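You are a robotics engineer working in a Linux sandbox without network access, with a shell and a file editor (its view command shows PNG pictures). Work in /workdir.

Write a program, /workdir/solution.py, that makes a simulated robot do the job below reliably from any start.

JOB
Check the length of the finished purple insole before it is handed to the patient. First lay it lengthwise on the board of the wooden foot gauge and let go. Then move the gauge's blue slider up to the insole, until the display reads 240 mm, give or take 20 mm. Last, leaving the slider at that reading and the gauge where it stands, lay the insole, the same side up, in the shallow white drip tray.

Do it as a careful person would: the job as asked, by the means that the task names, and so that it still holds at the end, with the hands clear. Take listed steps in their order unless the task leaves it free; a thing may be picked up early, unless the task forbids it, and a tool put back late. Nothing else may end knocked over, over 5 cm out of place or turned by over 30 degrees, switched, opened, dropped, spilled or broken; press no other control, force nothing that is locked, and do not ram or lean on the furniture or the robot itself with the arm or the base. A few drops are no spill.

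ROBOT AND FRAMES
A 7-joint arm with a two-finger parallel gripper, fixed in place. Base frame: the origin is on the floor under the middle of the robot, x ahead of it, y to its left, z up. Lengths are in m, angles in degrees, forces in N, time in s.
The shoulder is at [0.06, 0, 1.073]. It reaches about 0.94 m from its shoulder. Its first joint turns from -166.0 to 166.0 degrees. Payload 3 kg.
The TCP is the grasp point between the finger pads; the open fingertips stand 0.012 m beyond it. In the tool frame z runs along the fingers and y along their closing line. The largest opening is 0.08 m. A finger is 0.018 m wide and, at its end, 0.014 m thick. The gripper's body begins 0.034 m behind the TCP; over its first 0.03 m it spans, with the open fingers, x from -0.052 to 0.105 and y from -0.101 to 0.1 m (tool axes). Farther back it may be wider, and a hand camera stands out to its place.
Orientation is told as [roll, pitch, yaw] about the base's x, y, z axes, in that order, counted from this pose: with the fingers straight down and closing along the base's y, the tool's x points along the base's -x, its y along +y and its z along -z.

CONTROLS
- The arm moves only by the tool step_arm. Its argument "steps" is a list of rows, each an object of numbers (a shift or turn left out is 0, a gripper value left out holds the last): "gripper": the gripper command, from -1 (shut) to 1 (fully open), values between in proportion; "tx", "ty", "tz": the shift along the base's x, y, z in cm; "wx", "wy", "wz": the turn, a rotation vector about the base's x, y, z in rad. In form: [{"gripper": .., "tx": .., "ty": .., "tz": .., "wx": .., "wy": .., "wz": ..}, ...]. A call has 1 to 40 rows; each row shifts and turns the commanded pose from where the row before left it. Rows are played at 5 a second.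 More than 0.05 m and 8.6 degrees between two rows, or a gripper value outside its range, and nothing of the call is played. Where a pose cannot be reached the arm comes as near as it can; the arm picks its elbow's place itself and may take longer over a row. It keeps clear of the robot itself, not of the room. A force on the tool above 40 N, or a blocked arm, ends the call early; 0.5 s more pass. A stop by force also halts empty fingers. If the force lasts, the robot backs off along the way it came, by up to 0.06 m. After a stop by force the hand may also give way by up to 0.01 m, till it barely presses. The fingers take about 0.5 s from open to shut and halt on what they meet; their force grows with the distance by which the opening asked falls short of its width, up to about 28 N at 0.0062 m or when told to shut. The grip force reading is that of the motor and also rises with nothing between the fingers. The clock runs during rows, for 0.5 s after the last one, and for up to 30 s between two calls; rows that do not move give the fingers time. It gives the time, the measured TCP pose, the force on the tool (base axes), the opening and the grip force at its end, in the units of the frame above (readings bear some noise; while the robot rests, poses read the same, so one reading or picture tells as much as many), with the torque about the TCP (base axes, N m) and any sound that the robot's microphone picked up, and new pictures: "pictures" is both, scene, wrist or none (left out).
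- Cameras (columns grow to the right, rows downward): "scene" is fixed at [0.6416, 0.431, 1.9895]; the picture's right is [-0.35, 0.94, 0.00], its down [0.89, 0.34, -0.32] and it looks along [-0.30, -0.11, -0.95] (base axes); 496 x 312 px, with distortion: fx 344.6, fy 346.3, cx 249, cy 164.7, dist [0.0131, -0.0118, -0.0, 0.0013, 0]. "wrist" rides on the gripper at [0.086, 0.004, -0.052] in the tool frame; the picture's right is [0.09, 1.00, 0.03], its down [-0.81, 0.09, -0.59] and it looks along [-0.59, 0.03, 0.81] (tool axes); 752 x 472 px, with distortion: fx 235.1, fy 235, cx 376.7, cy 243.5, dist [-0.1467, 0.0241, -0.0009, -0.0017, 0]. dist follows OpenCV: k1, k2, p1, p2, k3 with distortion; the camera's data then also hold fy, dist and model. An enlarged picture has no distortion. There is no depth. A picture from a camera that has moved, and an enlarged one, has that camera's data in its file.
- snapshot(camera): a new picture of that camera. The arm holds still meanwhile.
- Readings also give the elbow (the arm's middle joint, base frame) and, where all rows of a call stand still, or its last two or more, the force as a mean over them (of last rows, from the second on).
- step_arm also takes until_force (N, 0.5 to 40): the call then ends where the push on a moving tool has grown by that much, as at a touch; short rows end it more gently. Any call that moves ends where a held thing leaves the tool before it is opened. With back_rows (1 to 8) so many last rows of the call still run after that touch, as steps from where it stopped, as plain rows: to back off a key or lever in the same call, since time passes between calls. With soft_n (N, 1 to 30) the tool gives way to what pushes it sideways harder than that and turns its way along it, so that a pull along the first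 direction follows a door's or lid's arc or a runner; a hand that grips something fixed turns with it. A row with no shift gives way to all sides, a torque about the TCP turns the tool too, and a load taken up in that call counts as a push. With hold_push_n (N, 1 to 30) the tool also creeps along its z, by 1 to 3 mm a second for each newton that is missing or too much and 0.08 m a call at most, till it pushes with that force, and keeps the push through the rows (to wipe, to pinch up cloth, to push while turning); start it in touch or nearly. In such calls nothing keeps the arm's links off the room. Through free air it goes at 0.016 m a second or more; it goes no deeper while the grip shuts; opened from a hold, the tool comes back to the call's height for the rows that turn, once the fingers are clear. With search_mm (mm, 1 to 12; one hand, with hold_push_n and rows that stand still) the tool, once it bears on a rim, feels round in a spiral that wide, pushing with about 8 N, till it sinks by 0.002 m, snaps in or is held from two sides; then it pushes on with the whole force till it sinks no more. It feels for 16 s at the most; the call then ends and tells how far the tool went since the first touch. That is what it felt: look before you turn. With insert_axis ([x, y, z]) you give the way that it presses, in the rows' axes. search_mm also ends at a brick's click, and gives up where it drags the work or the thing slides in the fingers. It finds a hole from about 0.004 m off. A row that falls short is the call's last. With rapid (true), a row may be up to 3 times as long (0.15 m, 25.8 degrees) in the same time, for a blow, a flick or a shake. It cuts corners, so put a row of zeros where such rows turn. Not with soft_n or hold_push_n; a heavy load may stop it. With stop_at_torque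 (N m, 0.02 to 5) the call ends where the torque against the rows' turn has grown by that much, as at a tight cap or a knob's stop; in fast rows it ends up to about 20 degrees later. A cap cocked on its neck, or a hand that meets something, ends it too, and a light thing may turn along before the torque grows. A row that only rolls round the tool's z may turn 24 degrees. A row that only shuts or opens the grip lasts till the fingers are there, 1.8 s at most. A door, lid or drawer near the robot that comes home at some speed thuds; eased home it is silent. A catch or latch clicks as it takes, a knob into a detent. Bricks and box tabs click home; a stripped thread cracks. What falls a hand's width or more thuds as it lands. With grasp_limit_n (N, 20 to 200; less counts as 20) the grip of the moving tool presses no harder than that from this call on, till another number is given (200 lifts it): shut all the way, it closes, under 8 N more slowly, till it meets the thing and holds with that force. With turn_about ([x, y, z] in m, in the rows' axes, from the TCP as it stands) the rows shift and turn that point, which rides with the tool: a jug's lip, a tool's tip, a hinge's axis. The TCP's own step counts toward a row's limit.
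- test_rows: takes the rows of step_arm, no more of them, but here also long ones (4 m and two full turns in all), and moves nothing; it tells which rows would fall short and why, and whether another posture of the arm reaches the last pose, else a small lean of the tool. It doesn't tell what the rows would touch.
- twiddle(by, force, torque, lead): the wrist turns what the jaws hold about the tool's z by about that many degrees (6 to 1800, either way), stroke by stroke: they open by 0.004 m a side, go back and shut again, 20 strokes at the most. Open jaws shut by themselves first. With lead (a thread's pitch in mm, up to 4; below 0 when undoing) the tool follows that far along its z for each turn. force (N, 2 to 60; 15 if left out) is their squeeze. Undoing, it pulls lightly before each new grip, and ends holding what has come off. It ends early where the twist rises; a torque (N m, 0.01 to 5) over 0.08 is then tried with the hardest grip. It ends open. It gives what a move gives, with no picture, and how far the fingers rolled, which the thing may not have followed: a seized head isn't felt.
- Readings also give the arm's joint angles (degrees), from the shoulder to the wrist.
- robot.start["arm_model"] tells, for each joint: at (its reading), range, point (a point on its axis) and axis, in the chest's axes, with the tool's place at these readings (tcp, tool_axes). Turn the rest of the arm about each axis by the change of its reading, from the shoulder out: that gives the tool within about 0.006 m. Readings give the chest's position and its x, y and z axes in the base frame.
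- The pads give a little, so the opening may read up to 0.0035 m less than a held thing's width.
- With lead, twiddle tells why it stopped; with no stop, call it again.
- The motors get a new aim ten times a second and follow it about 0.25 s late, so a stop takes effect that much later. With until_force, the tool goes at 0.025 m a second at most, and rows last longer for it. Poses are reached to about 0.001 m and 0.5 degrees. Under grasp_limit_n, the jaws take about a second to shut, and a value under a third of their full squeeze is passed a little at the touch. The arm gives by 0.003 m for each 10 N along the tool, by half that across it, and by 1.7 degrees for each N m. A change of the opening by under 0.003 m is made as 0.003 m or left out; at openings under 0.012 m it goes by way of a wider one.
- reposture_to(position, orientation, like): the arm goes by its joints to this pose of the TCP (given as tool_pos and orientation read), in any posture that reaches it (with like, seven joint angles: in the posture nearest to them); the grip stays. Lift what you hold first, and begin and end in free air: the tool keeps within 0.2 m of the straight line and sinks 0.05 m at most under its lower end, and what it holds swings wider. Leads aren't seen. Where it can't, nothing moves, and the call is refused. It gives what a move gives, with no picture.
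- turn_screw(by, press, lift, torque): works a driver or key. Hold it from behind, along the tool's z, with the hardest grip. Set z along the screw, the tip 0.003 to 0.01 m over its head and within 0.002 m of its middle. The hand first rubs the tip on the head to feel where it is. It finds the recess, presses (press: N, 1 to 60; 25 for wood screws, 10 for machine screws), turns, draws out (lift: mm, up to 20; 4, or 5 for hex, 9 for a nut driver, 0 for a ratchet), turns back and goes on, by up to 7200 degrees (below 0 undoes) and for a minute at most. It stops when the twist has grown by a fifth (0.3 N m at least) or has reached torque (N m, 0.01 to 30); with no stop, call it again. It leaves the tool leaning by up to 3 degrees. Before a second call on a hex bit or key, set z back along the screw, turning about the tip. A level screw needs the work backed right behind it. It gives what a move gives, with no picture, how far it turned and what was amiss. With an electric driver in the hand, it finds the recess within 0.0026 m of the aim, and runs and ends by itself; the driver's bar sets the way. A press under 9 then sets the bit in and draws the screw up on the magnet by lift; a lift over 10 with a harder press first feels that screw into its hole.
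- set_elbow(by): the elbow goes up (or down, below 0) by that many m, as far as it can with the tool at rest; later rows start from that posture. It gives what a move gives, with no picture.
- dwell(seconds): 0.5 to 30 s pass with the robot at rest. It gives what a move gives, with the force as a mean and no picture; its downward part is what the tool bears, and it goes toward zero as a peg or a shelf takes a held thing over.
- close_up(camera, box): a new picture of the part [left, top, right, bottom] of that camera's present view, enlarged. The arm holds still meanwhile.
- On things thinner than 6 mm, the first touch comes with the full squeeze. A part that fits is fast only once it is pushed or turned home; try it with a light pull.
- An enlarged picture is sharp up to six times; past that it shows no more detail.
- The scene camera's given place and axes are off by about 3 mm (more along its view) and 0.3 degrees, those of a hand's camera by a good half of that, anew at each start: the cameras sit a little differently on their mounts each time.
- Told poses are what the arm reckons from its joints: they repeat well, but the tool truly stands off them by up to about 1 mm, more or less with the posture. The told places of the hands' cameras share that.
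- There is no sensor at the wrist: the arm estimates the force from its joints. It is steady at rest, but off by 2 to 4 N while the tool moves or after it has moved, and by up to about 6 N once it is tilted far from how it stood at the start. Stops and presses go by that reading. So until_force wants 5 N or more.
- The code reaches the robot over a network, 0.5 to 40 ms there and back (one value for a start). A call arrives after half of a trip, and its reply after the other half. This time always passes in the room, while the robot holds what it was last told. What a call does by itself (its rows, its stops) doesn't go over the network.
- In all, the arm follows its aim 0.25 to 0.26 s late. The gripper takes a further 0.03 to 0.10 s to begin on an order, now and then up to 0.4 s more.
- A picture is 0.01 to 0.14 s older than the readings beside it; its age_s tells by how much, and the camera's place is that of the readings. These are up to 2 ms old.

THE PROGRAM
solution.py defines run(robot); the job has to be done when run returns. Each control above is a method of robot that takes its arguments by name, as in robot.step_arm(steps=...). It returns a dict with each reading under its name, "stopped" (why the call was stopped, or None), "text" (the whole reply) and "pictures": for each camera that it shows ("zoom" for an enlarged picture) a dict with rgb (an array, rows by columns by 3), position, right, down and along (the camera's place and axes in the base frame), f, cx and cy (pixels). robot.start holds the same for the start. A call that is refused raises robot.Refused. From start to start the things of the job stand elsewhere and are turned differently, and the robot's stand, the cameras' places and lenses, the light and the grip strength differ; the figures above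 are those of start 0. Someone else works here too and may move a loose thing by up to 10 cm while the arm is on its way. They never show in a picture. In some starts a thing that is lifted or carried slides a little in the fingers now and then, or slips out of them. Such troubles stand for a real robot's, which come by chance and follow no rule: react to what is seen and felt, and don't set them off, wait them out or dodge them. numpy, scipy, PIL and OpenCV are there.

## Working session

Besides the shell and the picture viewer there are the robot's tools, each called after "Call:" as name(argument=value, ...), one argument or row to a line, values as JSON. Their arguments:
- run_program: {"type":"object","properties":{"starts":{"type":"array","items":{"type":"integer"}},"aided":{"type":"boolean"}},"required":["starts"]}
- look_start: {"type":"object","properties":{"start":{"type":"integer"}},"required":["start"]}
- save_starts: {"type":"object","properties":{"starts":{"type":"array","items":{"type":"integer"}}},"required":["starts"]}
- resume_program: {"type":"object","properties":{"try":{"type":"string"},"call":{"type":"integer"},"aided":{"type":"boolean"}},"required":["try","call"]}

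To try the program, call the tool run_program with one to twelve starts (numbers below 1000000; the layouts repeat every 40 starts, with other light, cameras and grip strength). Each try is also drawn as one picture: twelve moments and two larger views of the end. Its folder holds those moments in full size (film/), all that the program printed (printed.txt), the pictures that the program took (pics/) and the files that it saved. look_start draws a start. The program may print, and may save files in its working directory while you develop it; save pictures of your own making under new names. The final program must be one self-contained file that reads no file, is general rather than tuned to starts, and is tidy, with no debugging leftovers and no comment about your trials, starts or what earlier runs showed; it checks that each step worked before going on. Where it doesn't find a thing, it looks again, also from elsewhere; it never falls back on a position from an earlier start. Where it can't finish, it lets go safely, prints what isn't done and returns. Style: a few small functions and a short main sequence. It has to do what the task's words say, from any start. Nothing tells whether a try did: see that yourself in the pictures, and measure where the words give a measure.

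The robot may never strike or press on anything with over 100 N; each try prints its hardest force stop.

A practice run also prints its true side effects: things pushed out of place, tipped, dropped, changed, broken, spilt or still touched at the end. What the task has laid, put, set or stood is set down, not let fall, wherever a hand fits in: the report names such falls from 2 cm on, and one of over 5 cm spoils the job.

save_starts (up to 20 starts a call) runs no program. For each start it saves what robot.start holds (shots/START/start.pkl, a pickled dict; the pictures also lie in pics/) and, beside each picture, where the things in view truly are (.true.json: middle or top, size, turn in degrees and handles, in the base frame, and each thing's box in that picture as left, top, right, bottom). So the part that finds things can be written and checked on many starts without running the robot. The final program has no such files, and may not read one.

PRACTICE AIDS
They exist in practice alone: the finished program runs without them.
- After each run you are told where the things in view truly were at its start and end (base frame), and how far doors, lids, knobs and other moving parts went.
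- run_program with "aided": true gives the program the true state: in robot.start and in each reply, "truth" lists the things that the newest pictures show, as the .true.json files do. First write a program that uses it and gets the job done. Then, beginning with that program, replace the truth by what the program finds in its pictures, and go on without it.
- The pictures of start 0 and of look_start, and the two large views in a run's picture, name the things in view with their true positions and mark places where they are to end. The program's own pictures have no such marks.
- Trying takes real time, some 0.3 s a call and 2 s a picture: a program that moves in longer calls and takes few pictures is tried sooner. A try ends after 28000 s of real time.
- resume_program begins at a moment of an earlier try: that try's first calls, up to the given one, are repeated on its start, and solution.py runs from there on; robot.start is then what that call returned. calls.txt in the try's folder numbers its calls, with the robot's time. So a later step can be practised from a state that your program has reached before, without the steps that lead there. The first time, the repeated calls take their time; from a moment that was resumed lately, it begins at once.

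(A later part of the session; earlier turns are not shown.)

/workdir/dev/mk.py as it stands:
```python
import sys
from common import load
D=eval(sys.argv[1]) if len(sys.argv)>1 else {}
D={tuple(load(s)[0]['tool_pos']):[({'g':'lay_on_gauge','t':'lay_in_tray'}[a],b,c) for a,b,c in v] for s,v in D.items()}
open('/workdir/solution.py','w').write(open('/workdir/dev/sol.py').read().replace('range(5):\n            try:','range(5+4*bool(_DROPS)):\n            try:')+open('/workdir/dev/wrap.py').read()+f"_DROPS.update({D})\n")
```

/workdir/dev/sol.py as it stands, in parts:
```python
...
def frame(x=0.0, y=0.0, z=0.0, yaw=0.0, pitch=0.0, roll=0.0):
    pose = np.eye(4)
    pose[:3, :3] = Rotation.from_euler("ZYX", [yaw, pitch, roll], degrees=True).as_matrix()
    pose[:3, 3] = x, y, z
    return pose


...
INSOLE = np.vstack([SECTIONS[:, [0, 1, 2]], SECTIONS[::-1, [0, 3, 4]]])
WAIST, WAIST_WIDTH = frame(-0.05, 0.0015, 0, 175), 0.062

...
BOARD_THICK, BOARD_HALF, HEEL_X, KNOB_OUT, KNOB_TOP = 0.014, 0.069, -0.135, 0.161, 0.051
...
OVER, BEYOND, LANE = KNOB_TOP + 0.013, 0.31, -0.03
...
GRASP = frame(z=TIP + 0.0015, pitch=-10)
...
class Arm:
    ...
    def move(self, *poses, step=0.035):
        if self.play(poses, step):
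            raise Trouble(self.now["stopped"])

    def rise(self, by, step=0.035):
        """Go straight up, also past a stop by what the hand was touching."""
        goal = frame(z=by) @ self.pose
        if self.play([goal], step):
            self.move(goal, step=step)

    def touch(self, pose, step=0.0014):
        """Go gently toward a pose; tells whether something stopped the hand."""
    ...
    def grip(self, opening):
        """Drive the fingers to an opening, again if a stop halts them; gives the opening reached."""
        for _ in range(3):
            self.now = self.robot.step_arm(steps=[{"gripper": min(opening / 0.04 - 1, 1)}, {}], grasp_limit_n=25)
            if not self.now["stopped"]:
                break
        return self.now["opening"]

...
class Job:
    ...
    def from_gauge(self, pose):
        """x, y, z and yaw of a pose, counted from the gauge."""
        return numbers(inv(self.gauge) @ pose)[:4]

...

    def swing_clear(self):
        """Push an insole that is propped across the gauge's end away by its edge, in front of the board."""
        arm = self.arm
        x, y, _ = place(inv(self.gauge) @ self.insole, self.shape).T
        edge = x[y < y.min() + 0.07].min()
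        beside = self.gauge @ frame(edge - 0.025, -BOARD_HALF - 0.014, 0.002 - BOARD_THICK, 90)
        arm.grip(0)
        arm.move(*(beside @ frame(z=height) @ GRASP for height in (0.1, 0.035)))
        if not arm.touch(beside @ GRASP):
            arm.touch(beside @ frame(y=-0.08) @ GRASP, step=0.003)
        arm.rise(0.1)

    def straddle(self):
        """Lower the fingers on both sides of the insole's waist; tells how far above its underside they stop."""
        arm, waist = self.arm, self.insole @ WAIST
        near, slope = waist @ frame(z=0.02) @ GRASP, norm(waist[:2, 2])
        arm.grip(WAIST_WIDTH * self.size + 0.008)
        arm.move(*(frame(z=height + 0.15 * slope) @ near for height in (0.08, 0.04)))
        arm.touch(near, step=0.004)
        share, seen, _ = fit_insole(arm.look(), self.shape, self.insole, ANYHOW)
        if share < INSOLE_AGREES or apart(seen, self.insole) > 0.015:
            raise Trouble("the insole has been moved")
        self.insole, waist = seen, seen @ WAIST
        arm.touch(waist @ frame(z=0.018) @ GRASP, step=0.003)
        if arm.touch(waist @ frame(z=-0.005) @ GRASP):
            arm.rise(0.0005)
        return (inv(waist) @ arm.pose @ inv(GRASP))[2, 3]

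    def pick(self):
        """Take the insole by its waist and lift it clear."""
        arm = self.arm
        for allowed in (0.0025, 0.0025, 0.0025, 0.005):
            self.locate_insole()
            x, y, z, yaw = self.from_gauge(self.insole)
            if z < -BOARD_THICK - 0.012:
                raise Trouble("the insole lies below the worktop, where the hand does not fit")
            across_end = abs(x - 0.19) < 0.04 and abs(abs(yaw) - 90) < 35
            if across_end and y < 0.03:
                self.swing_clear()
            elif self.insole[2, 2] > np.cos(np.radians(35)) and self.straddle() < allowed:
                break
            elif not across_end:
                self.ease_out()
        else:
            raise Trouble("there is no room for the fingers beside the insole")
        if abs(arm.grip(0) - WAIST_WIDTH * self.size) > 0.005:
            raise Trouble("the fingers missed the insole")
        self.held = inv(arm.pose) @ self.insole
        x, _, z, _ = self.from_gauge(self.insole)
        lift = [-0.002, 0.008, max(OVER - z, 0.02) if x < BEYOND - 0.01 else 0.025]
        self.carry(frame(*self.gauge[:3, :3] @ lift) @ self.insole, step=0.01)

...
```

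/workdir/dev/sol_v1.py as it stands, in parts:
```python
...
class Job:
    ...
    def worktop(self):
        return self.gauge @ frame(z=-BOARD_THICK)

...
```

Call:
run_program(
  starts=[36,37,38,35],
  aided=true,
)

```text
start 36: the program ran to its end; ended at 372 s after 213 calls; force stops 0; side effects: none; picture: runs/027_start36/film.png
truly, at the start (base frame, m): finished insole middle [0.504, 0.336, 0.94], turned -48.0 degrees; foot gauge board top [0.318, 0.626, 0.945], turned -48.0 degrees; foot gauge slider middle [0.431, 0.512, 0.964], slid to 0.0 (shut 0.0, open 0.13); drip mat top [0.739, 0.202, 0.935], turned 39.0 degrees; drip tray middle [0.739, 0.202, 0.935], turned 39.0 degrees
truly, at the end (base frame, m): finished insole middle [0.737, 0.206, 0.944], turned -118.0 degrees; foot gauge board top [0.318, 0.626, 0.945], turned -48.0 degrees; foot gauge slider middle [0.395, 0.552, 0.964], slid to 0.0536 (shut 0.0, open 0.13); drip mat top [0.739, 0.202, 0.935], turned 39.0 degrees; foot gauge middle [0.314, 0.609, 0.961], turned -48.0 degrees; air pump power switch middle [0.497, 0.726, 0.993], turned to -10.0 degrees (shut -10.0, open 10.0); air pump middle [0.463, 0.75, 0.968], turned -48.0 degrees; pot autoclave start button middle [0.175, 0.776, 0.971], slid to -0.0 (shut 0.0, open 0.003); air pump cord middle [0.545, 0.783, 0.942]; pot autoclave cord middle [0.452, 0.896, 0.984]; air pump plug middle [0.51, 0.918, 1.031], turned -48.0 degrees; pot autoclave middle [0.213, 0.93, 1.084], turned -44.0 degrees; hot tap middle [0.695, 0.627, 0.967], turned to 0.0 degrees (shut 0.0, open 120.0)
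truly, parts that move: foot gauge slider slides from 0 (shut) to 130 (open) mm: 0 at the start, 0 to 53.7 on the way, 53.6 at the end; air pump power switch turns from -10 (shut) to 10 (open) degrees: -10 at the start, -10 to -10 on the way, -10 at the end; pot autoclave start button slides from 0 (shut) to 3 (open) mm: -0 at the start, -0 to -0 on the way, -0 at the end; hot tap turns from 0 (shut) to 120 (open) degrees: 0 at the start, 0 to 0 on the way, 0 at the end; pot autoclave lid turns from 0 (shut) to 95 (open) degrees: -0 at the start, -0 to -0 on the way, -0 at the end; cold tap turns from 0 (shut) to 120 (open) degrees: 0 at the start, 0 to 0 on the way, 0 at the end; drawer unit top drawer slides from 0 (shut) to 280 (open) mm: 0 at the start, 0 to 0 on the way, 0 at the end; towel dispenser cover turns from 0 (shut) to 92 (open) degrees: -0 at the start, -0 to -0 on the way, -0 at the end
Trouble: TEST DROP
Trouble: there is no room for the fingers beside the insole
Done: the gauge reads 238 mm and the insole lies in the tray.

start 37: the program ran to its end; ended at 541 s after 359 calls; force stops 0; side effects: none; picture: runs/027_start37/film.png
truly, at the start (base frame, m): finished insole middle [0.43, 0.242, 0.937], turned -46.0 degrees; foot gauge board top [0.233, 0.525, 0.942], turned -46.0 degrees; foot gauge slider middle [0.35, 0.415, 0.961], slid to 0.0 (shut 0.0, open 0.13); drip mat top [0.696, 0.122, 0.932], turned 44.0 degrees; foot gauge middle [0.229, 0.507, 0.958], turned -46.0 degrees
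truly, at the end (base frame, m): finished insole middle [0.414, 0.388, 0.949], turned -110.0 degrees; foot gauge board top [0.228, 0.523, 0.942], turned -47.0 degrees; foot gauge slider middle [0.326, 0.427, 0.961], slid to 0.0237 (shut 0.0, open 0.13); drip mat top [0.696, 0.122, 0.932], turned 44.0 degrees; air pump power switch middle [0.408, 0.631, 0.99], turned to -10.0 degrees (shut -10.0, open 10.0); hot tap middle [0.61, 0.54, 0.965], turned to 0.0 degrees (shut 0.0, open 120.0); air pump middle [0.373, 0.654, 0.965], turned -46.0 degrees; foot gauge middle [0.223, 0.505, 0.958], turned -47.0 degrees; air pump cord middle [0.454, 0.69, 0.939]; cold tap middle [0.726, 0.42, 0.965], turned to 0.0 degrees (shut 0.0, open 120.0); cotton jar lid middle [0.769, 0.319, 1.059], turned -46.0 degrees; cotton jar middle [0.769, 0.319, 1.0], turned -46.0 degrees; pot autoclave cord middle [0.357, 0.8, 0.981]; air pump plug middle [0.414, 0.823, 1.028], turned -46.0 degrees; pot autoclave plug middle [0.414, 0.823, 1.129], turned -46.0 degrees; pot autoclave latch middle [0.234, 0.719, 1.27], turned to 0.0 degrees (shut 0.0, open 90.0)
truly, parts that move: foot gauge slider slides from 0 (shut) to 130 (open) mm: 0 at the start, 0 to 23.7 on the way, 23.7 at the end; pot autoclave latch turns from 0 (shut) to 90 (open) degrees: 0 at the start, 0 to 0 on the way, 0 at the end; air pump power switch turns from -10 (shut) to 10 (open) degrees: -10 at the start, -10 to -10 on the way, -10 at the end; pot autoclave start button slides from 0 (shut) to 3 (open) mm: -0 at the start, -0 to -0 on the way, -0 at the end; pot autoclave lid turns from 0 (shut) to 95 (open) degrees: -0 at the start, -0 to -0 on the way, -0 at the end; pot autoclave vent knob turns from 0 (shut) to 90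 (open) degrees: 0 at the start, 0 to 0 on the way, 0 at the end; hot tap turns from 0 (shut) to 120 (open) degrees: 0 at the start, 0 to 0 on the way, 0 at the end; cold tap turns from 0 (shut) to 120 (open) degrees: 0 at the start, 0 to 0 on the way, 0 at the end
Trouble: TEST DROP
Trouble: there is no room for the fingers beside the insole
Trouble: there is no room for the fingers beside the insole
Trouble: there is no room for the fingers beside the insole
Trouble: there is no room for the fingers beside the insole
Trouble: there is no room for the fingers beside the insole
Trouble: there is no room for the fingers beside the insole
Trouble: there is no room for the fingers beside the insole
Not done: laying the insole on the gauge, moving the slider up to the insole, laying the insole in the tray, leaving the slider at its reading

start 38: the program ran to its end; ended at 230 s after 143 calls; force stops 0; side effects: none; picture: runs/027_start38/film.png
truly, at the start (base frame, m): finished insole middle [0.474, 0.313, 0.943], turned -44.0 degrees; foot gauge board top [0.268, 0.589, 0.949], turned -44.0 degrees; foot gauge slider middle [0.389, 0.483, 0.967], slid to 0.0 (shut 0.0, open 0.13); drip mat top [0.746, 0.182, 0.939], turned 48.0 degrees; drip tray middle [0.746, 0.182, 0.939], turned 48.0 degrees; cotton jar lid middle [0.811, 0.4, 1.065], turned -44.0 degrees
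truly, at the end (base frame, m): finished insole middle [0.742, 0.184, 0.947], turned -108.0 degrees; foot gauge board top [0.267, 0.588, 0.949], turned -44.0 degrees; foot gauge slider middle [0.35, 0.517, 0.967], slid to 0.052 (shut 0.0, open 0.13); drip mat top [0.746, 0.182, 0.939], turned 48.0 degrees; foot gauge middle [0.264, 0.57, 0.965], turned -44.0 degrees; air pump power switch middle [0.44, 0.701, 0.997], turned to -10.0 degrees (shut -10.0, open 10.0); air pump middle [0.405, 0.722, 0.971], turned -44.0 degrees; pot autoclave start button middle [0.116, 0.729, 0.975], slid to -0.0 (shut 0.0, open 0.003); pot autoclave latch middle [0.264, 0.783, 1.277], turned to 0.0 degrees (shut 0.0, open 90.0); air pump cord middle [0.484, 0.761, 0.945]; pot autoclave cord middle [0.383, 0.868, 0.987]; pot autoclave plug middle [0.44, 0.893, 1.135], turned -44.0 degrees; air pump plug middle [0.44, 0.893, 1.035], turned -44.0 degrees; pot autoclave middle [0.142, 0.885, 1.088], turned -40.0 degrees; hot tap middle [0.644, 0.615, 0.971], turned to 0.0 degrees (shut 0.0, open 120.0); pot autoclave lid middle [0.13, 0.894, 1.252], turned to -0.0 degrees (shut 0.0, open 95.0)
truly, parts that move: foot gauge slider slides from 0 (shut) to 130 (open) mm: 0 at the start, 0 to 52.3 on the way, 52 at the end; pot autoclave latch turns from 0 (shut) to 90 (open) degrees: 0 at the start, 0 to 0 on the way, 0 at the end; air pump power switch turns from -10 (shut) to 10 (open) degrees: -10 at the start, -10 to -10 on the way, -10 at the end; pot autoclave start button slides from 0 (shut) to 3 (open) mm: -0 at the start, -0 to -0 on the way, -0 at the end; pot autoclave lid turns from 0 (shut) to 95 (open) degrees: -0 at the start, -0 to -0 on the way, -0 at the end; pot autoclave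 vent knob turns from 0 (shut) to 90 (open) degrees: 0 at the start, 0 to 0 on the way, 0 at the end; hot tap turns from 0 (shut) to 120 (open) degrees: 0 at the start, 0 to 0 on the way, 0 at the end; cold tap turns from 0 (shut) to 120 (open) degrees: 0 at the start, 0 to 0 on the way, 0 at the end
Trouble: TEST DROP
Done: the gauge reads 239 mm and the insole lies in the tray.

start 35: the program ran to its end; ended at 297 s after 175 calls; force stops 0; side effects: none; picture: runs/027_start35/film.png
truly, at the start (base frame, m): finished insole middle [0.554, 0.205, 0.933], turned -36.0 degrees; foot gauge board top [0.316, 0.514, 0.939], turned -44.0 degrees; foot gauge slider middle [0.436, 0.407, 0.957], slid to 0.0 (shut 0.0, open 0.13); drip mat top [0.788, 0.122, 0.929], turned 46.0 degrees
truly, at the end (base frame, m): finished insole middle [0.785, 0.125, 0.937], turned -111.0 degrees; foot gauge board top [0.317, 0.515, 0.939], turned -44.0 degrees; foot gauge slider middle [0.4, 0.445, 0.957], slid to 0.0522 (shut 0.0, open 0.13); drip mat top [0.788, 0.122, 0.929], turned 46.0 degrees; foot gauge middle [0.314, 0.498, 0.955], turned -44.0 degrees; air pump power switch middle [0.488, 0.625, 0.987], turned to -10.0 degrees (shut -10.0, open 10.0); air pump middle [0.454, 0.647, 0.961], turned -44.0 degrees; pot autoclave start button middle [0.165, 0.656, 0.965], slid to -0.0 (shut 0.0, open 0.003); pot autoclave latch middle [0.313, 0.708, 1.266], turned to 0.0 degrees (shut 0.0, open 90.0); air pump cord middle [0.533, 0.684, 0.935]; pot autoclave cord middle [0.434, 0.792, 0.977]; pot autoclave plug middle [0.49, 0.817, 1.125], turned -44.0 degrees; air pump plug middle [0.49, 0.817, 1.025], turned -44.0 degrees; pot autoclave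 middle [0.193, 0.811, 1.078], turned -40.0 degrees; hot tap middle [0.692, 0.537, 0.961], turned to 0.0 degrees (shut 0.0, open 120.0); pot autoclave lid middle [0.181, 0.82, 1.242], turned to -0.0 degrees (shut 0.0, open 95.0)
truly, parts that move: foot gauge slider slides from 0 (shut) to 130 (open) mm: 0 at the start, 0 to 52.3 on the way, 52.2 at the end; pot autoclave latch turns from 0 (shut) to 90 (open) degrees: 0 at the start, 0 to 0 on the way, 0 at the end; air pump power switch turns from -10 (shut) to 10 (open) degrees: -10 at the start, -10 to -10 on the way, -10 at the end; pot autoclave start button slides from 0 (shut) to 3 (open) mm: -0 at the start, -0 to -0 on the way, -0 at the end; pot autoclave lid turns from 0 (shut) to 95 (open) degrees: -0 at the start, -0 to -0 on the way, -0 at the end; pot autoclave vent knob turns from 0 (shut) to 90 (open) degrees: 0 at the start, 0 to 0 on the way, 0 at the end; hot tap turns from 0 (shut) to 120 (open) degrees: 0 at the start, 0 to 0 on the way, 0 at the end; cold tap turns from 0 (shut) to 120 (open) degrees: 0 at the start, 0 to 0 on the way, 0 at the end
Trouble: TEST DROP
Trouble: the fingers missed the insole
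Done: the gauge reads 238 mm and the insole lies in the tray.
```

```bash
cd /workdir && dev/st 027; dev/dr 027
```

```text
--027_start35
PRINT Trouble: TEST DROP
swing_clear  [202.1 -11.2 2.3 -86.8] tilt 14 read 288.2
straddle  [244.6 -7.5 -3.7 -74.8] tilt 7 read 288.2
ease_out  [244.6 -7.5 -3.7 -74.8] tilt 7 read 288.2
straddle  [251.5 -18.9 -4.7 -74.8] tilt 7 read 288.5
ease_out  [251.5 -18.9 -4.7 -74.8] tilt 7 read 288.5
straddle  [260.5 -35.3 -6.7 -74.8] tilt 7 read 288.9
PRINT Trouble: the fingers missed the insole
straddle  [244.1 -41.4 -7.7 -67.8] tilt 7 read 288.9
PRINT Done: the gauge reads 238 mm and the insole lies in the tray.
--027_start36
ease_out  [339.7 -57.2 -13.7 -0.2] tilt 0 read 290.0
PRINT Trouble: TEST DROP
swing_clear  [204.1 -4.3 3.3 -87.2] tilt 13 read 288.0
straddle  [228.3 7.5 -2.7 -65.2] tilt 9 read 288.0
ease_out  [228.3 7.5 -2.7 -65.2] tilt 9 read 287.8
straddle  [241.3 -12.4 -3.7 -66.2] tilt 7 read 288.5
ease_out  [241.3 -12.4 -3.7 -66.2] tilt 7 read 288.5
straddle  [248.8 -21.9 -4.7 -66.2] tilt 7 read 286.3
ease_out  [248.8 -21.9 -4.7 -66.2] tilt 7 read 286.3
PRINT Trouble: there is no room for the fingers beside the insole
straddle  [252.7 -29.5 -5.7 -65.2] tilt 7 read 286.0
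ease_out  [252.7 -29.5 -5.7 -65.2] tilt 7 read 286.0
straddle  [253.6 -33. -5.7 -64.2] tilt 7 read 285.9
PRINT Done: the gauge reads 238 mm and the insole lies in the tray.
--027_start37
ease_out  [340.2 -56.3 -13.7 -0.2] tilt 0 read 290.0
PRINT Trouble: TEST DROP
swing_clear  [203.7 -1.6 11.3 -76.2] tilt 32 read 287.3
straddle  [222.3 33.3 0.3 -65.2] tilt 5 read 286.0
straddle  [222.3 33.3 0.3 -65.2] tilt 5 read 284.8
straddle  [222.3 33.3 0.3 -65.2] tilt 5 read 283.9
PRINT Trouble: there is no room for the fingers beside the insole
straddle  [222.3 33.3 0.3 -65.2] tilt 5 read 283.1
straddle  [222.3 33.3 0.3 -65.2] tilt 5 read 283.0
straddle  [222.3 33.3 0.3 -65.2] tilt 5 read 282.9
straddle  [222.3 33.3 0.3 -65.2] tilt 5 read 282.7
PRINT Trouble: there is no room for the fingers beside the insole
straddle  [222.3 33.3 0.3 -65.2] tilt 5 read 278.8
straddle  [222.3 33.3 0.3 -64.2] tilt 5 read 278.2
straddle  [222.3 33.3 0.3 -64.2] tilt 5 read 277.6
straddle  [222.3 33.3 0.3 -64.2] tilt 5 read 277.3
PRINT Trouble: there is no room for the fingers beside the insole
straddle  [222.3 33.3 0.3 -64.2] tilt 5 read 272.6
straddle  [222.3 33.3 0.3 -64.2] tilt 5 read 272.2
straddle  [223. 32.6 0.3 -64.2] tilt 4 read 268.5
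straddle  [223.7 33.4 0.3 -64.2] tilt 4 read 267.8
PRINT Trouble: there is no room for the fingers beside the insole
straddle  [224.4 34.1 0.3 -64.2] tilt 4 read 266.4
straddle  [224.4 34.1 -1.7 -64.2] tilt 3 read 266.4
PRINT Trouble: there is no room for the fingers beside the insole
straddle  [224.4 34.1 -1.7 -64.2] tilt 3 read 266.4
PRINT Trouble: there is no room for the fingers beside the insole
straddle  [224.4 34.1 -1.7 -64.2] tilt 3 read 266.4
PRINT Trouble: there is no room for the fingers beside the insole
PRINT Not done: laying the insole on the gauge, moving the slider up to the
--027_start38
ease_out  [339.9 -55.5 -14.7 -0. ] tilt 0 read 290.0
PRINT Trouble: TEST DROP
swing_clear  [216.2 28. -1.7 -93. ] tilt 2 read 289.3
straddle  [220.6 35. -1.7 -76. ] tilt 2 read 289.3
PRINT Done: the gauge reads 239 mm and the insole lies in the tray.
--027_start35
 #32 t=51.2 [136. 18.1 78.8 157.3 -9.4 0.7] TRUE ins [202.1 -11.2 2.3 -86.8] tilt 14
--027_start36
 #49 t=84.0 [146.5 14.9 77.4 159.3 -9.8 1.9] TRUE ins [204.1 -4.3 3.3 -87.2] tilt 13
--027_start37
 #49 t=81.5 [161. 8.6 76.7 161.4 -9.9 0. ] TRUE ins [203.7 -1.6 11.3 -76.2] tilt 32
--027_start38
 #49 t=80.0 [140.4 18.5 76.6 158.1 -10.1 0.6] TRUE ins [216.2 28. -1.7 -93. ] tilt 2
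```

```bash
cd /workdir && for s in 35 36 37 38; do dev/lg 027_start$s | grep -v "fit_\|match" | grep -A7 ">> swing" | sed 's/ tray.*//' | cut -c1-110 | head -8; done; dev/lg 027_start36 | grep -v "fit_\|match" | awk '/>> swing/{w=1} w' | grep -B2 -A6 ">> ease_out" | sed 's/ tray.*//; s/ F \[[^]]*\]//' | cut -c1-100 | head -42
```

```text
>> swing_clear
 #40 t=64.3 [123.6 -19. 148.6 89.3 0.2 0.3] op 0.0 F [1.8, 0.4, -0.7] 
 #41 t=65.8 [148.1 -83.7 36.1 89.7 -10. -0.1] op 0.0 F [0.8, -0.5, 0.2] 
 #42 t=71.3 [147.8 -83.2 1. 89.7 -10. -0. ] op 0.0 F [2.2, -2.4, 0.1] touch 
 #43 t=76.2 [207.6 -84.6 2.2 89.7 -10. -0.1] op 0.0 F [-2.0, -3.4, 7.6] touch stopped in row 22
 #44 t=77.6 [213.9 -84.4 2.6 89.7 -10. -0.1] op 0.0 F [1.1, -1.6, 3.8] touch stopped in row 4
 #45 t=79.1 [227. -83.8 2.5 89.8 -10.1 -0.2] op 0.0 F [-0.3, 1.3, 7.0] touch 
 #46 t=80.2 [227.9 -85. 99.3 89.7 -10. -0. ] op 0.0 F [1.0, -1.3, -0.4] 
>> swing_clear
 #57 t=97.4 [135.4 -19.7 149.7 89.6 0.2 0.2] op 0.0 F [-0.3, 0.6, 0.4] 
 #58 t=99.0 [143.5 -83.1 37.3 89.6 -10. 0.1] op 0.0 F [-0.6, -0.7, 0.8] 
 #59 t=104.7 [142.9 -83. 0.9 90.1 -10. 0.2] op 0.0 F [-0.9, 0.2, 0.4] touch 
 #60 t=110.7 [224.5 -83.3 0.7 89.7 -10. 0.2] op 0.0 F [-0.3, 0.6, 1.5] touch 
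 #61 t=111.8 [223.9 -83.4 100.9 89.7 -9.7 -0.1] op 0.0 F [-0.3, -1.1, -0.5] 
>> locate_insole
 #62 t=113.2 [142.9 -23.9 149. 90. -0.2 -0.2] op 0.0 F [-0.3, -0.6, 0.3] 
>> swing_clear
 #57 t=95.9 [148.8 -24.8 149.4 90.2 -0.1 0.1] op 0.0 F [-0.7, 0.5, -0.4] 
 #58 t=97.4 [152.6 -83.1 37.1 90.1 -10. -0.2] op 0.0 F [0.7, 1.1, 0.5] 
 #59 t=103.1 [152.8 -83.1 2.5 90.5 -9.7 0.2] op 0.0 F [-0.9, -0.5, -0.2] touch 
 #60 t=109.1 [232.6 -81.9 2.4 90.5 -10. -0.1] op 0.0 F [-0.2, 0.5, -0.2] touch 
 #61 t=110.2 [232.4 -82.3 102.2 90.5 -10.1 -0.2] op 0.0 F [-0.4, 1.0, -0.1] 
>> locate_insole
 #62 t=111.5 [138.1 -20.9 150.2 89.8 -0.2 0.1] op 0.0 F [0.3, 2.4, 0.0] 
>> swing_clear
 #57 t=90.4 [127.1 -17. 150.3 89.9 0.1 -0.2] op 0.0 F [1.0, 1.1, 1.3] 
 #58 t=92.0 [150.9 -82.6 37.1 89.9 -10.1 -0. ] op 0.0 F [0.0, 0.0, 0.0] 
 #59 t=97.7 [150.5 -82.1 0.1 89.9 -10. 0. ] op 0.0 F [0.9, 0.8, -0.2] touch 
 #60 t=103.6 [230.6 -83.8 3.5 89.9 -10.1 -0. ] op 0.0 F [0.8, 2.2, -0.3] touch 
 #61 t=104.7 [231.3 -84.2 103.3 89.9 -10. 0.1] op 0.0 F [0.5, 1.7, -1.6] 
>> locate_insole
 #62 t=106.0 [156.8 8.6 149.6 89.7 -0.1 -0.3] op 0.0 F [0.4, 0.4, -0.9] 
 #70 t=125.5 [206.2 50.1 50.4 111.1 -15.8 -6.7] op 0.069 touch stopped in row 5
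 #71 t=126.3 [207.1 50. 50.5 111. -15.9 -6.9] op 0.069 
>> ease_out
 #72 t=127.0 [207.2 49.4 80. 111.2 -15.9 -7.2] op 0.069 
 #73 t=129.8 [207.1 49.5 80.1 111.2 -15.9 -7.2] op 0.0 
 #74 t=130.9 [231.2 2.1 47.5 115.2 -0.1 0. ] op 0.0 
 #75 t=136.0 [231.4 3.5 21.6 115.2 -0.2 -0.1] op 0.0 touch stopped in row 23
 #76 t=137.3 [231.7 3.2 21.6 115.2 -0.2 -0.1] op 0.0 touch stopped in row 4
 #77 t=142.2 [253.1 -30. 19.1 115.2 -0.2 0. ] op 0.0 
--
 #89 t=160.8 [222.5 30. 24.4 109.8 -16. -3.3] op 0.069 touch stopped in row 4
 #90 t=161.5 [222.4 30. 24.4 109.8 -16. -3.3] op 0.069 
>> ease_out
 #91 t=163.0 [222.7 30.2 54.4 109.8 -16. -3.5] op 0.069 
 #92 t=166.5 [222.1 29.9 54.8 109.8 -16. -3.5] op 0.0 
 #93 t=167.6 [244.9 -17.4 45.6 114.4 -0.3 -0.2] op 0.0 
 #94 t=172.3 [244.7 -17. 19.9 114.4 0.3 -0.3] op 0.0 touch stopped in row 21
 #95 t=173.6 [244.4 -17. 19.9 114.4 0.2 0. ] op 0.0 touch stopped in row 4
 #96 t=178.5 [266.2 -49.4 18.1 114.3 0.2 0. ] op 0.0 
--
 #106 t=194.3 [228.5 20.4 20.9 109.9 -16. -2.9] op 0.07 touch stopped in row 4
 #107 t=195.0 [229.6 20.9 20.8 109.8 -15.9 -3. ] op 0.07 
>> ease_out
 #108 t=195.9 [229.5 20.5 51.7 109.9 -16.1 -3.5] op 0.07 
 #109 t=198.6 [229.2 20.7 51. 109.9 -16.1 -3.5] op 0.0 
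 #110 t=199.8 [251.6 -28.3 45.5 114.3 0.1 0.2] op 0.0 
 #111 t=204.8 [251.6 -27.7 19. 114.3 -0.1 -0.1] op 0.0 touch stopped in row 22
 #112 t=206.1 [251.7 -27.7 19. 114.3 -0.1 -0.1] op 0.0 touch stopped in row 4
 #113 t=211.0 [273. -60.9 17. 114.3 -0.1 0. ] op 0.0 
--
 #127 t=232.0 [232.9 13.6 18.2 110.9 -15.9 -3. ] op 0.069 touch stopped in row 4
 #128 t=232.7 [232.9 13.6 18.3 110.9 -15.8 -3.1] op 0.069 
>> ease_out
 #129 t=233.4 [233.6 12.8 48.6 110.9 -15.8 -3. ] op 0.069 
 #130 t=236.2 [233.4 13. 48.4 110.9 -15.8 -3.1] op 0.0 
 #131 t=237.3 [255.1 -35.1 44.7 114.8 -0.1 0. ] op 0.0 
 #132 t=242.3 [255.2 -34.4 18.3 115.6 0.3 -0.1] op 0.0 touch stopped in row 22
 #133 t=243.6 [255.3 -34.4 18.4 115.6 0.3 -0.1] op 0.0 touch stopped in row 3
 #134 t=248.5 [276.1 -67.6 16.1 115.6 0.2 -0.1] op 0.0 
```

```bash
cd /workdir/dev && cp sol.py sol_swing.py && python - <<'EOF'
import re
s=open('sol.py').read()
def rep(a,b):
    global s
    assert s.count(a)==1,a
    s=s.replace(a,b)
a=s.index('    def swing_clear'); b=s.index('    def straddle')
s=s[:a]+'''    def tow_clear(self):
        """Take an insole that is propped across the gauge's end by its toe, and draw it onto the free worktop."""
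        arm, low = self.arm, 0.001 - BOARD_THICK
        x, y, _, yaw = self.from_gauge(self.insole @ TOE)
        toe = frame(x, min(y, -BOARD_HALF - 0.013), low, yaw) @ GRASP
        arm.grip(0.08)
        arm.move(*(self.gauge @ frame(z=height) @ toe for height in (0.1, 0.04)))
        arm.touch(self.gauge @ toe)
        if not arm.touch(self.gauge @ frame(0.03) @ toe) and arm.grip(0) > 0.03:
            arm.touch(self.gauge @ frame(BEYOND, 0.004 - BOARD_HALF, low + 0.002) @ TOE @ GRASP, step=0.004)
        arm.grip(0.08)
        arm.rise(0.1)

'''+s[b:]
rep('''WAIST, WAIST_WIDTH = frame(-0.05, 0.0015, 0, 175), 0.062''','''WAIST, WAIST_WIDTH, TOE = frame(-0.05, 0.0015, 0, 175), 0.062, frame(0.09, 0.005, 0, 185)''')
rep('''            across_end = abs(x - 0.19) < 0.04 and abs(abs(yaw) - 90) < 35
            if across_end and y < 0.03:
                self.swing_clear()
''','''            crosswise = 0.15 < x < 0.27 and abs(yaw + 90) < 40
            if crosswise and y < 0.02:
                self.tow_clear()
''')
rep('''            elif not across_end:''','''            elif not (crosswise and x < 0.212):''')
open('sol.py','w').write(s)
EOF
sed -i 's/ease_out|swing_clear|straddle/ease_out|swing_clear|tow_clear|straddle/' st
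python mk.py "{36:[('g',0,195),('g',0,178),('g',0,220)],37:[('g',0,210),('g',0,200),('g',0,235)],38:[('g',0,188),('g',0,226),('t',0,128)],35:[('g',0,184),('g',0,205),('t',0,134)]}"
```

```text
(no output)
```

Call:
run_program(
  starts=[36,37,38,35],
  aided=true,
)

```text
start 36: the program ran to its end; ended at 187 s after 112 calls; force stops 0; side effects: none; picture: runs/028_start36/film.png
truly, at the start (base frame, m): finished insole middle [0.504, 0.336, 0.94], turned -48.0 degrees; foot gauge board top [0.318, 0.626, 0.945], turned -48.0 degrees; foot gauge slider middle [0.431, 0.512, 0.964], slid to 0.0 (shut 0.0, open 0.13); drip mat top [0.739, 0.202, 0.935], turned 39.0 degrees; drip tray middle [0.739, 0.202, 0.935], turned 39.0 degrees
truly, at the end (base frame, m): finished insole middle [0.591, 0.481, 0.9], turned 166.0 degrees; foot gauge board top [0.318, 0.626, 0.945], turned -48.0 degrees; foot gauge slider middle [0.43, 0.513, 0.964], slid to 0.0011 (shut 0.0, open 0.13); drip mat top [0.739, 0.202, 0.935], turned 39.0 degrees; air pump power switch middle [0.497, 0.726, 0.993], turned to -10.0 degrees (shut -10.0, open 10.0); hot tap middle [0.695, 0.627, 0.967], turned to 0.0 degrees (shut 0.0, open 120.0); foot gauge middle [0.313, 0.609, 0.961], turned -48.0 degrees; air pump middle [0.463, 0.75, 0.968], turned -48.0 degrees; cold tap middle [0.807, 0.503, 0.967], turned to 0.0 degrees (shut 0.0, open 120.0); air pump cord middle [0.545, 0.783, 0.942]; cotton jar lid middle [0.846, 0.4, 1.062], turned -48.0 degrees; cotton jar middle [0.846, 0.4, 1.003], turned -48.0 degrees; drip tray middle [0.739, 0.202, 0.935], turned 39.0 degrees; pot autoclave cord middle [0.452, 0.896, 0.984]; air pump plug middle [0.51, 0.918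, 1.031], turned -48.0 degrees
truly, parts that move: foot gauge slider slides from 0 (shut) to 130 (open) mm: 0 at the start, 0 to 1.1 on the way, 1.1 at the end; air pump power switch turns from -10 (shut) to 10 (open) degrees: -10 at the start, -10 to -10 on the way, -10 at the end; pot autoclave start button slides from 0 (shut) to 3 (open) mm: -0 at the start, -0 to -0 on the way, -0 at the end; hot tap turns from 0 (shut) to 120 (open) degrees: 0 at the start, 0 to 0 on the way, 0 at the end; pot autoclave lid turns from 0 (shut) to 95 (open) degrees: -0 at the start, -0 to -0 on the way, -0 at the end; cold tap turns from 0 (shut) to 120 (open) degrees: 0 at the start, 0 to 0 on the way, 0 at the end; drawer unit top drawer slides from 0 (shut) to 280 (open) mm: 0 at the start, 0 to 0 on the way, 0 at the end
Trouble: TEST DROP
Trouble: the insole lies below the worktop, where the hand does not fit
Trouble: the insole lies below the worktop, where the hand does not fit
Trouble: the insole lies below the worktop, where the hand does not fit
Trouble: the insole lies below the worktop, where the hand does not fit
Trouble: the insole lies below the worktop, where the hand does not fit
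Trouble: the insole lies below the worktop, where the hand does not fit
Trouble: the insole lies below the worktop, where the hand does not fit
Not done: laying the insole on the gauge, moving the slider up to the insole, laying the insole in the tray, leaving the slider at its reading

start 37: the program ran to its end; ended at 441 s after 217 calls; force stops 0; side effects: made insole tipped; picture: runs/028_start37/film.png
truly, at the start (base frame, m): finished insole middle [0.43, 0.242, 0.937], turned -46.0 degrees; foot gauge board top [0.233, 0.525, 0.942], turned -46.0 degrees; foot gauge slider middle [0.35, 0.415, 0.961], slid to 0.0 (shut 0.0, open 0.13); drip mat top [0.696, 0.122, 0.932], turned 44.0 degrees; foot gauge middle [0.229, 0.507, 0.958], turned -46.0 degrees
truly, at the end (base frame, m): finished insole middle [0.387, 0.407, 0.961], turned -125.0 degrees; foot gauge board top [0.233, 0.525, 0.942], turned -46.0 degrees; foot gauge slider middle [0.347, 0.418, 0.961], slid to 0.0045 (shut 0.0, open 0.13); drip mat top [0.696, 0.122, 0.932], turned 44.0 degrees; foot gauge middle [0.229, 0.507, 0.958], turned -46.0 degrees; air pump power switch middle [0.408, 0.631, 0.99], turned to -10.0 degrees (shut -10.0, open 10.0); air pump middle [0.373, 0.654, 0.965], turned -46.0 degrees; air pump cord middle [0.454, 0.69, 0.939]; hot tap middle [0.61, 0.54, 0.965], turned to 0.0 degrees (shut 0.0, open 120.0); pot autoclave latch middle [0.234, 0.719, 1.27], turned to 0.0 degrees (shut 0.0, open 90.0); pot autoclave start button middle [0.085, 0.669, 0.968], slid to -0.0 (shut 0.0, open 0.003); pot autoclave cord middle [0.357, 0.8, 0.981]; pot autoclave plug middle [0.414, 0.823, 1.129], turned -46.0 degrees; air pump plug middle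 [0.414, 0.823, 1.028], turned -46.0 degrees; cold tap middle [0.726, 0.42, 0.965], turned to 0.0 degrees (shut 0.0, open 120.0)
truly, parts that move: foot gauge slider slides from 0 (shut) to 130 (open) mm: 0 at the start, 0 to 4.5 on the way, 4.5 at the end; pot autoclave latch turns from 0 (shut) to 90 (open) degrees: 0 at the start, 0 to 0 on the way, 0 at the end; air pump power switch turns from -10 (shut) to 10 (open) degrees: -10 at the start, -10 to -10 on the way, -10 at the end; pot autoclave start button slides from 0 (shut) to 3 (open) mm: -0 at the start, -0 to -0 on the way, -0 at the end; pot autoclave lid turns from 0 (shut) to 95 (open) degrees: -0 at the start, -0 to -0 on the way, -0 at the end; pot autoclave vent knob turns from 0 (shut) to 90 (open) degrees: 0 at the start, 0 to 0 on the way, 0 at the end; hot tap turns from 0 (shut) to 120 (open) degrees: 0 at the start, 0 to 0 on the way, 0 at the end; cold tap turns from 0 (shut) to 120 (open) degrees: 0 at the start, 0 to 0 on the way, 0 at the end
Trouble: TEST DROP
Trouble: there is no room for the fingers beside the insole
Trouble: the insole is not seen
Trouble: there is no room for the fingers beside the insole
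Trouble: the insole is not seen
Trouble: there is no room for the fingers beside the insole
Trouble: there is no room for the fingers beside the insole
Trouble: there is no room for the fingers beside the insole
Not done: laying the insole on the gauge, moving the slider up to the insole, laying the insole in the tray, leaving the slider at its reading

start 38: the program ran to its end; ended at 150 s after 109 calls; force stops 0; side effects: made insole tipped; picture: runs/028_start38/film.png
truly, at the start (base frame, m): finished insole middle [0.474, 0.313, 0.943], turned -44.0 degrees; foot gauge board top [0.268, 0.589, 0.949], turned -44.0 degrees; foot gauge slider middle [0.389, 0.483, 0.967], slid to 0.0 (shut 0.0, open 0.13); drip mat top [0.746, 0.182, 0.939], turned 48.0 degrees; drip tray middle [0.746, 0.182, 0.939], turned 48.0 degrees; cotton jar lid middle [0.811, 0.4, 1.065], turned -44.0 degrees
truly, at the end (base frame, m): finished insole middle [0.42, 0.458, 0.969], turned -117.0 degrees; foot gauge board top [0.268, 0.589, 0.949], turned -44.0 degrees; foot gauge slider middle [0.387, 0.484, 0.967], slid to 0.002 (shut 0.0, open 0.13); drip mat top [0.746, 0.182, 0.939], turned 48.0 degrees; foot gauge middle [0.265, 0.571, 0.965], turned -44.0 degrees; air pump power switch middle [0.44, 0.701, 0.997], turned to -10.0 degrees (shut -10.0, open 10.0); air pump middle [0.405, 0.722, 0.971], turned -44.0 degrees; air pump cord middle [0.484, 0.761, 0.945]; hot tap middle [0.644, 0.615, 0.971], turned to 0.0 degrees (shut 0.0, open 120.0); pot autoclave latch middle [0.264, 0.783, 1.277], turned to 0.0 degrees (shut 0.0, open 90.0); pot autoclave start button middle [0.116, 0.729, 0.975], slid to -0.0 (shut 0.0, open 0.003); pot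 autoclave cord middle [0.383, 0.868, 0.987]; pot autoclave plug middle [0.44, 0.893, 1.135], turned -44.0 degrees; air pump plug middle [0.44, 0.893, 1.035], turned -44.0 degrees; cold tap middle [0.765, 0.5, 0.971], turned to 0.0 degrees (shut 0.0, open 120.0)
truly, parts that move: foot gauge slider slides from 0 (shut) to 130 (open) mm: 0 at the start, 0 to 2 on the way, 2 at the end; pot autoclave latch turns from 0 (shut) to 90 (open) degrees: 0 at the start, 0 to 0 on the way, 0 at the end; air pump power switch turns from -10 (shut) to 10 (open) degrees: -10 at the start, -10 to -10 on the way, -10 at the end; pot autoclave start button slides from 0 (shut) to 3 (open) mm: -0 at the start, -0 to -0 on the way, -0 at the end; pot autoclave lid turns from 0 (shut) to 95 (open) degrees: -0 at the start, -0 to -0 on the way, -0 at the end; pot autoclave vent knob turns from 0 (shut) to 90 (open) degrees: 0 at the start, 0 to 0 on the way, 0 at the end; hot tap turns from 0 (shut) to 120 (open) degrees: 0 at the start, 0 to 0 on the way, 0 at the end; cold tap turns from 0 (shut) to 120 (open) degrees: 0 at the start, 0 to 0 on the way, 0 at the end
Trouble: TEST DROP
Trouble: the insole is not seen
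Trouble: the insole is not seen
Trouble: the insole is not seen
Trouble: the insole is not seen
Trouble: the insole is not seen
Trouble: the insole is not seen
Trouble: the insole is not seen
Not done: laying the insole on the gauge, moving the slider up to the insole, laying the insole in the tray, leaving the slider at its reading

start 35: the program ran to its end; ended at 467 s after 250 calls; force stops 0; side effects: none; picture: runs/028_start35/film.png
truly, at the start (base frame, m): finished insole middle [0.554, 0.205, 0.933], turned -36.0 degrees; foot gauge board top [0.316, 0.514, 0.939], turned -44.0 degrees; foot gauge slider middle [0.436, 0.407, 0.957], slid to 0.0 (shut 0.0, open 0.13); drip mat top [0.788, 0.122, 0.929], turned 46.0 degrees
truly, at the end (base frame, m): finished insole middle [0.787, 0.125, 0.937], turned -110.0 degrees; foot gauge board top [0.313, 0.512, 0.939], turned -46.0 degrees; foot gauge slider middle [0.393, 0.439, 0.957], slid to 0.0524 (shut 0.0, open 0.13); drip mat top [0.789, 0.122, 0.929], turned 46.0 degrees; foot gauge middle [0.309, 0.494, 0.955], turned -46.0 degrees; air pump power switch middle [0.488, 0.625, 0.987], turned to -10.0 degrees (shut -10.0, open 10.0); air pump middle [0.454, 0.647, 0.961], turned -44.0 degrees; pot autoclave start button middle [0.165, 0.656, 0.965], slid to -0.0 (shut 0.0, open 0.003); pot autoclave latch middle [0.313, 0.708, 1.266], turned to 0.0 degrees (shut 0.0, open 90.0); air pump cord middle [0.533, 0.684, 0.935]; pot autoclave cord middle [0.434, 0.792, 0.977]; pot autoclave plug middle [0.49, 0.817, 1.125], turned -44.0 degrees; pot autoclave middle [0.193, 0.811, 1.078], turned -40.0 degrees; air pump plug middle [0.49, 0.817, 1.025], turned -44.0 degrees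; hot tap middle [0.692, 0.537, 0.961], turned to 0.0 degrees (shut 0.0, open 120.0); pot autoclave lid middle [0.181, 0.82, 1.242], turned to -0.0 degrees (shut 0.0, open 95.0)
truly, parts that move: foot gauge slider slides from 0 (shut) to 130 (open) mm: 0 at the start, 0 to 52.8 on the way, 52.4 at the end; pot autoclave latch turns from 0 (shut) to 90 (open) degrees: 0 at the start, 0 to 0 on the way, 0 at the end; air pump power switch turns from -10 (shut) to 10 (open) degrees: -10 at the start, -10 to -10 on the way, -10 at the end; pot autoclave start button slides from 0 (shut) to 3 (open) mm: -0 at the start, -0 to -0 on the way, -0 at the end; pot autoclave lid turns from 0 (shut) to 95 (open) degrees: -0 at the start, -0 to -0 on the way, -0 at the end; pot autoclave vent knob turns from 0 (shut) to 90 (open) degrees: 0 at the start, 0 to 0 on the way, 0 at the end; hot tap turns from 0 (shut) to 120 (open) degrees: 0 at the start, 0 to 0 on the way, 0 at the end; cold tap turns from 0 (shut) to 120 (open) degrees: 0 at the start, 0 to 0 on the way, 0 at the end
Trouble: TEST DROP
Trouble: stopped in row 6: the held thing left the tool; the commanded pose is now the measured one
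Trouble: TEST DROP
Trouble: there is no room for the fingers beside the insole
Trouble: TEST DROP
Done: the gauge reads 238 mm and the insole lies in the tray.
```

```bash
cd /workdir && dev/st 028 | uniq -w 22; for s in 35 36; do dev/lg 028_start$s | grep -v "fit_\|match" | grep -A14 ">> tow" | sed 's/ tray.*//' | cut -c1-110 | head -15; done
```

```text
--028_start35
PRINT Trouble: TEST DROP
straddle  [214.9 44.5 -1.7 -98.8] tilt 2 read 289.3
PRINT Trouble: stopped in row 6: the held thing left the tool; the commande
straddle  [208.6 51. -1.7 -92.8] tilt 3 read 289.3
PRINT Trouble: TEST DROP
tow_clear  [210.5 -19.8 2.3 -64.8] tilt 20 read 269.7
tow_clear  [220.6 -0.1 0.3 -65.8] tilt 7 read 263.6
tow_clear  [215.1 5.6 1.3 -58.8] tilt 8 read 263.5
tow_clear  [212.9 2.1 2.3 -57.8] tilt 9 read 263.4
PRINT Trouble: there is no room for the fingers beside the insole
tow_clear  [216.4 2.8 0.3 -57.8] tilt 7 read 263.4
tow_clear  [214.3 0.7 2.3 -54.8] tilt 9 read 262.6
straddle  [224. -12.2 -0.7 -49.8] tilt 7 read 259.5
PRINT Trouble: TEST DROP
straddle  [34.4 33.5 18.3 17.2] tilt 14 read 237.6
ease_out  [34.4 33.5 18.3 17.2] tilt 14 read 237.6
straddle  [ 6.6 17.6 16.3 19.2] tilt 12 read 237.6
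PRINT Done: the gauge reads 238 mm and the insole lies in the tray.
--028_start36
ease_out  [339.7 -57.2 -13.7 -0.2] tilt 0 read 290.0
PRINT Trouble: TEST DROP
tow_clear  [215.7 18.9 -0.7 -94.2] tilt 2 read 288.9
ease_out  [ 290.8 104.7 -53.7 -146.2] tilt 35 read 288.9
PRINT Trouble: the insole lies below the worktop, where the hand does not f
PRINT Not done: laying the insole on the gauge, moving the slider up to the
--028_start37
ease_out  [340.2 -56.3 -13.7 -0.2] tilt 0 read 290.0
PRINT Trouble: TEST DROP
tow_clear  [205.9 -9.3 9.3 -79.2] tilt 29 read 288.1
tow_clear  [204.4 -5.1 11.3 -74.2] tilt 35 read 287.9
tow_clear  [207.2 -2.2 11.3 -71.2] tilt 33 read 287.9
tow_clear  [210.1 -3.6 12.3 -67.2] tilt 34 read 287.8
PRINT Trouble: there is no room for the fingers beside the insole
ease_out  [205. 2.7 14.3 -67.2] tilt 52 read 287.5
PRINT Trouble: the insole is not seen
ease_out  [205. 2.7 14.3 -67.2] tilt 52 read 287.5
tow_clear  [205.7 3.4 12.3 -68.2] tilt 35 read 287.4
tow_clear  [200.8 1.2 12.3 -74.2] tilt 41 read 287.1
tow_clear  [201.5 4.8 13.3 -71.2] tilt 37 read 287.1
PRINT Trouble: there is no room for the fingers beside the insole
tow_clear  [205. 7. 14.3 -66.2] tilt 40 read 287.1
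ease_out  [198.6 9. 11.3 -74.2] tilt 55 read 286.8
PRINT Trouble: the insole is not seen
tow_clear  [198.6 9. 11.3 -74.2] tilt 55 read 286.8
PRINT Trouble: there is no room for the fingers beside the insole
PRINT Not done: laying the insole on the gauge, moving the slider up to the
--028_start38
ease_out  [339.9 -55.5 -14.7 -0. ] tilt 0 read 290.0
PRINT Trouble: TEST DROP
tow_clear  [203.1 8.5 13.3 -74. ] tilt 34 read 288.9
PRINT Trouble: the insole is not seen
PRINT Not done: laying the insole on the gauge, moving the slider up to the
>> tow_clear
 #77 t=123.8 [145.2 -21.9 148.7 88. 0.3 -0.3] op 0.0801 F [-0.6, -0.3, -0.4] 
 #78 t=125.8 [247.5 -99.3 40.2 119.2 -10.2 0.1] op 0.0801 F [0.4, 0.2, -0.3] 
 #79 t=132.1 [247.9 -99.6 0.1 119.1 -10.1 0.1] op 0.0801 F [1.7, -0.4, 0.9] touch 
 #80 t=137.0 [ 277. -101.5 -0.2 119.1 -9.7 0.1] op 0.0801 F [0.5, -1.5, 0.3] touch 
 #81 t=142.8 [277.4 -99.9 6.8 119.4 -9.9 -1. ] op 0.0214 F [1.8, -0.2, 13.5] 
 #82 t=145.0 [277.3 -99.4 9.9 119.7 -10.2 -1.5] op 0.0801 F [2.0, -1.2, -0.2] 
 #83 t=146.3 [ 277.1 -101.5 100.1 118.9 -9.5 0. ] op 0.0801 F [1.7, -1.0, -0.1] 
>> locate_insole
 #84 t=147.8 [144.4 -37.3 148.9 88. -0.2 -0.1] op 0.0801 F [1.1, -0.6, -0.9] 
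 #85 t=148.5 [145.2 -37.8 148.7 88.1 -0.3 0.1] op 0.0801 F [1.2, -0.2, -0.9] 
 TRUE ins [220.6 -0.1 0.3 -65.8] tilt 7
>> tow_clear
 #86 t=149.7 [145.2 -37.8 148.7 88.1 -0.3 0.1] op 0.0801 F [1.2, -0.1, -0.8] 
 #87 t=151.6 [259.5 -95.4 40.3 119.5 -9.8 -0.3] op 0.0801 F [-0.9, -1.1, 0.0] 
>> tow_clear
 #57 t=95.4 [135.1 -20.4 149.4 89.7 -0.2 -0.3] op 0.08 F [0.6, -0.1, -0.2] 
 #58 t=97.1 [211.6 -81.8 41.3 90.2 -10. 0. ] op 0.08 F [-0.9, 0.0, 0.6] 
 #59 t=103.5 [211. -82. 0.6 90.2 -9.9 0. ] op 0.08 F [0.0, -0.3, 1.9] touch 
 #60 t=108.4 [241.3 -82.3 0.6 90.2 -9.9 0. ] op 0.08 F [-0.6, -0.4, 0.8] touch 
 #61 t=110.5 [240.8 -81.8 0.7 90.2 -10. 0. ] op 0.0406 F [-0.8, -1.0, 0.0] 
 #62 t=111.6 [254.1 -80.6 0.8 97.9 -10.1 0.1] op 0.0196 F [-0.6, -0.9, 0.5] touch stopped in row 4: the held t
 #63 t=119.5 [ 397.2 -60.2 4.6 -175.2 -10.4 0.2] op 0.0 F [-0.8, 0.0, 0.3] touch 
 #64 t=120.9 [ 397.6 -62.9 5. -175. -10.2 0. ] op 0.0784 F [-5.6, -6.4, 3.2] 
 #65 t=122.0 [ 396.9 -60.8 105.1 -175.2 -10. -0.1] op 0.08 F [-0.3, -0.2, 0.6] 
>> locate_insole
 #66 t=125.3 [154. -0.5 149.1 89.6 0. 0. ] op 0.08 F [-0.3, -0.3, -0.5] 
 #67 t=126.1 [154.2 -0.7 148.8 89.8 -0.1 0.1] op 0.08 F [0.0, 0.1, -0.1] 
 TRUE ins [ 290.8 104.7 -53.7 -146.2] tilt 35
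>> ease_out
```

```bash
cd /workdir/dev && cp sol.py sol_tow.py && cp sol_swing.py sol.py && python - <<'EOF'
s=open('sol.py').read()
def rep(a,b):
    global s
    assert s.count(a)==1,a
    s=s.replace(a,b)
rep('''across_end = abs(x - 0.19) < 0.04 and abs(abs(yaw) - 90) < 35''','''across_end = 0.15 < x < 0.213 and abs(abs(yaw) - 90) < 35''')
rep('''0.002 - BOARD_THICK, 90)''','''0.001 - BOARD_THICK, 90)''')
open('sol.py','w').write(s)
EOF
python mk.py "{36:[('g',0,195),('g',0,220)],37:[('g',0,210),('g',0,200)],38:[('g',0,188),('t',0,128)],35:[('g',0,205),('t',0,134)],39:[('g',0,202),('t',0,150)],8:[('g',0,178),('t',0,140)]}"
```

```text
(no output)
```

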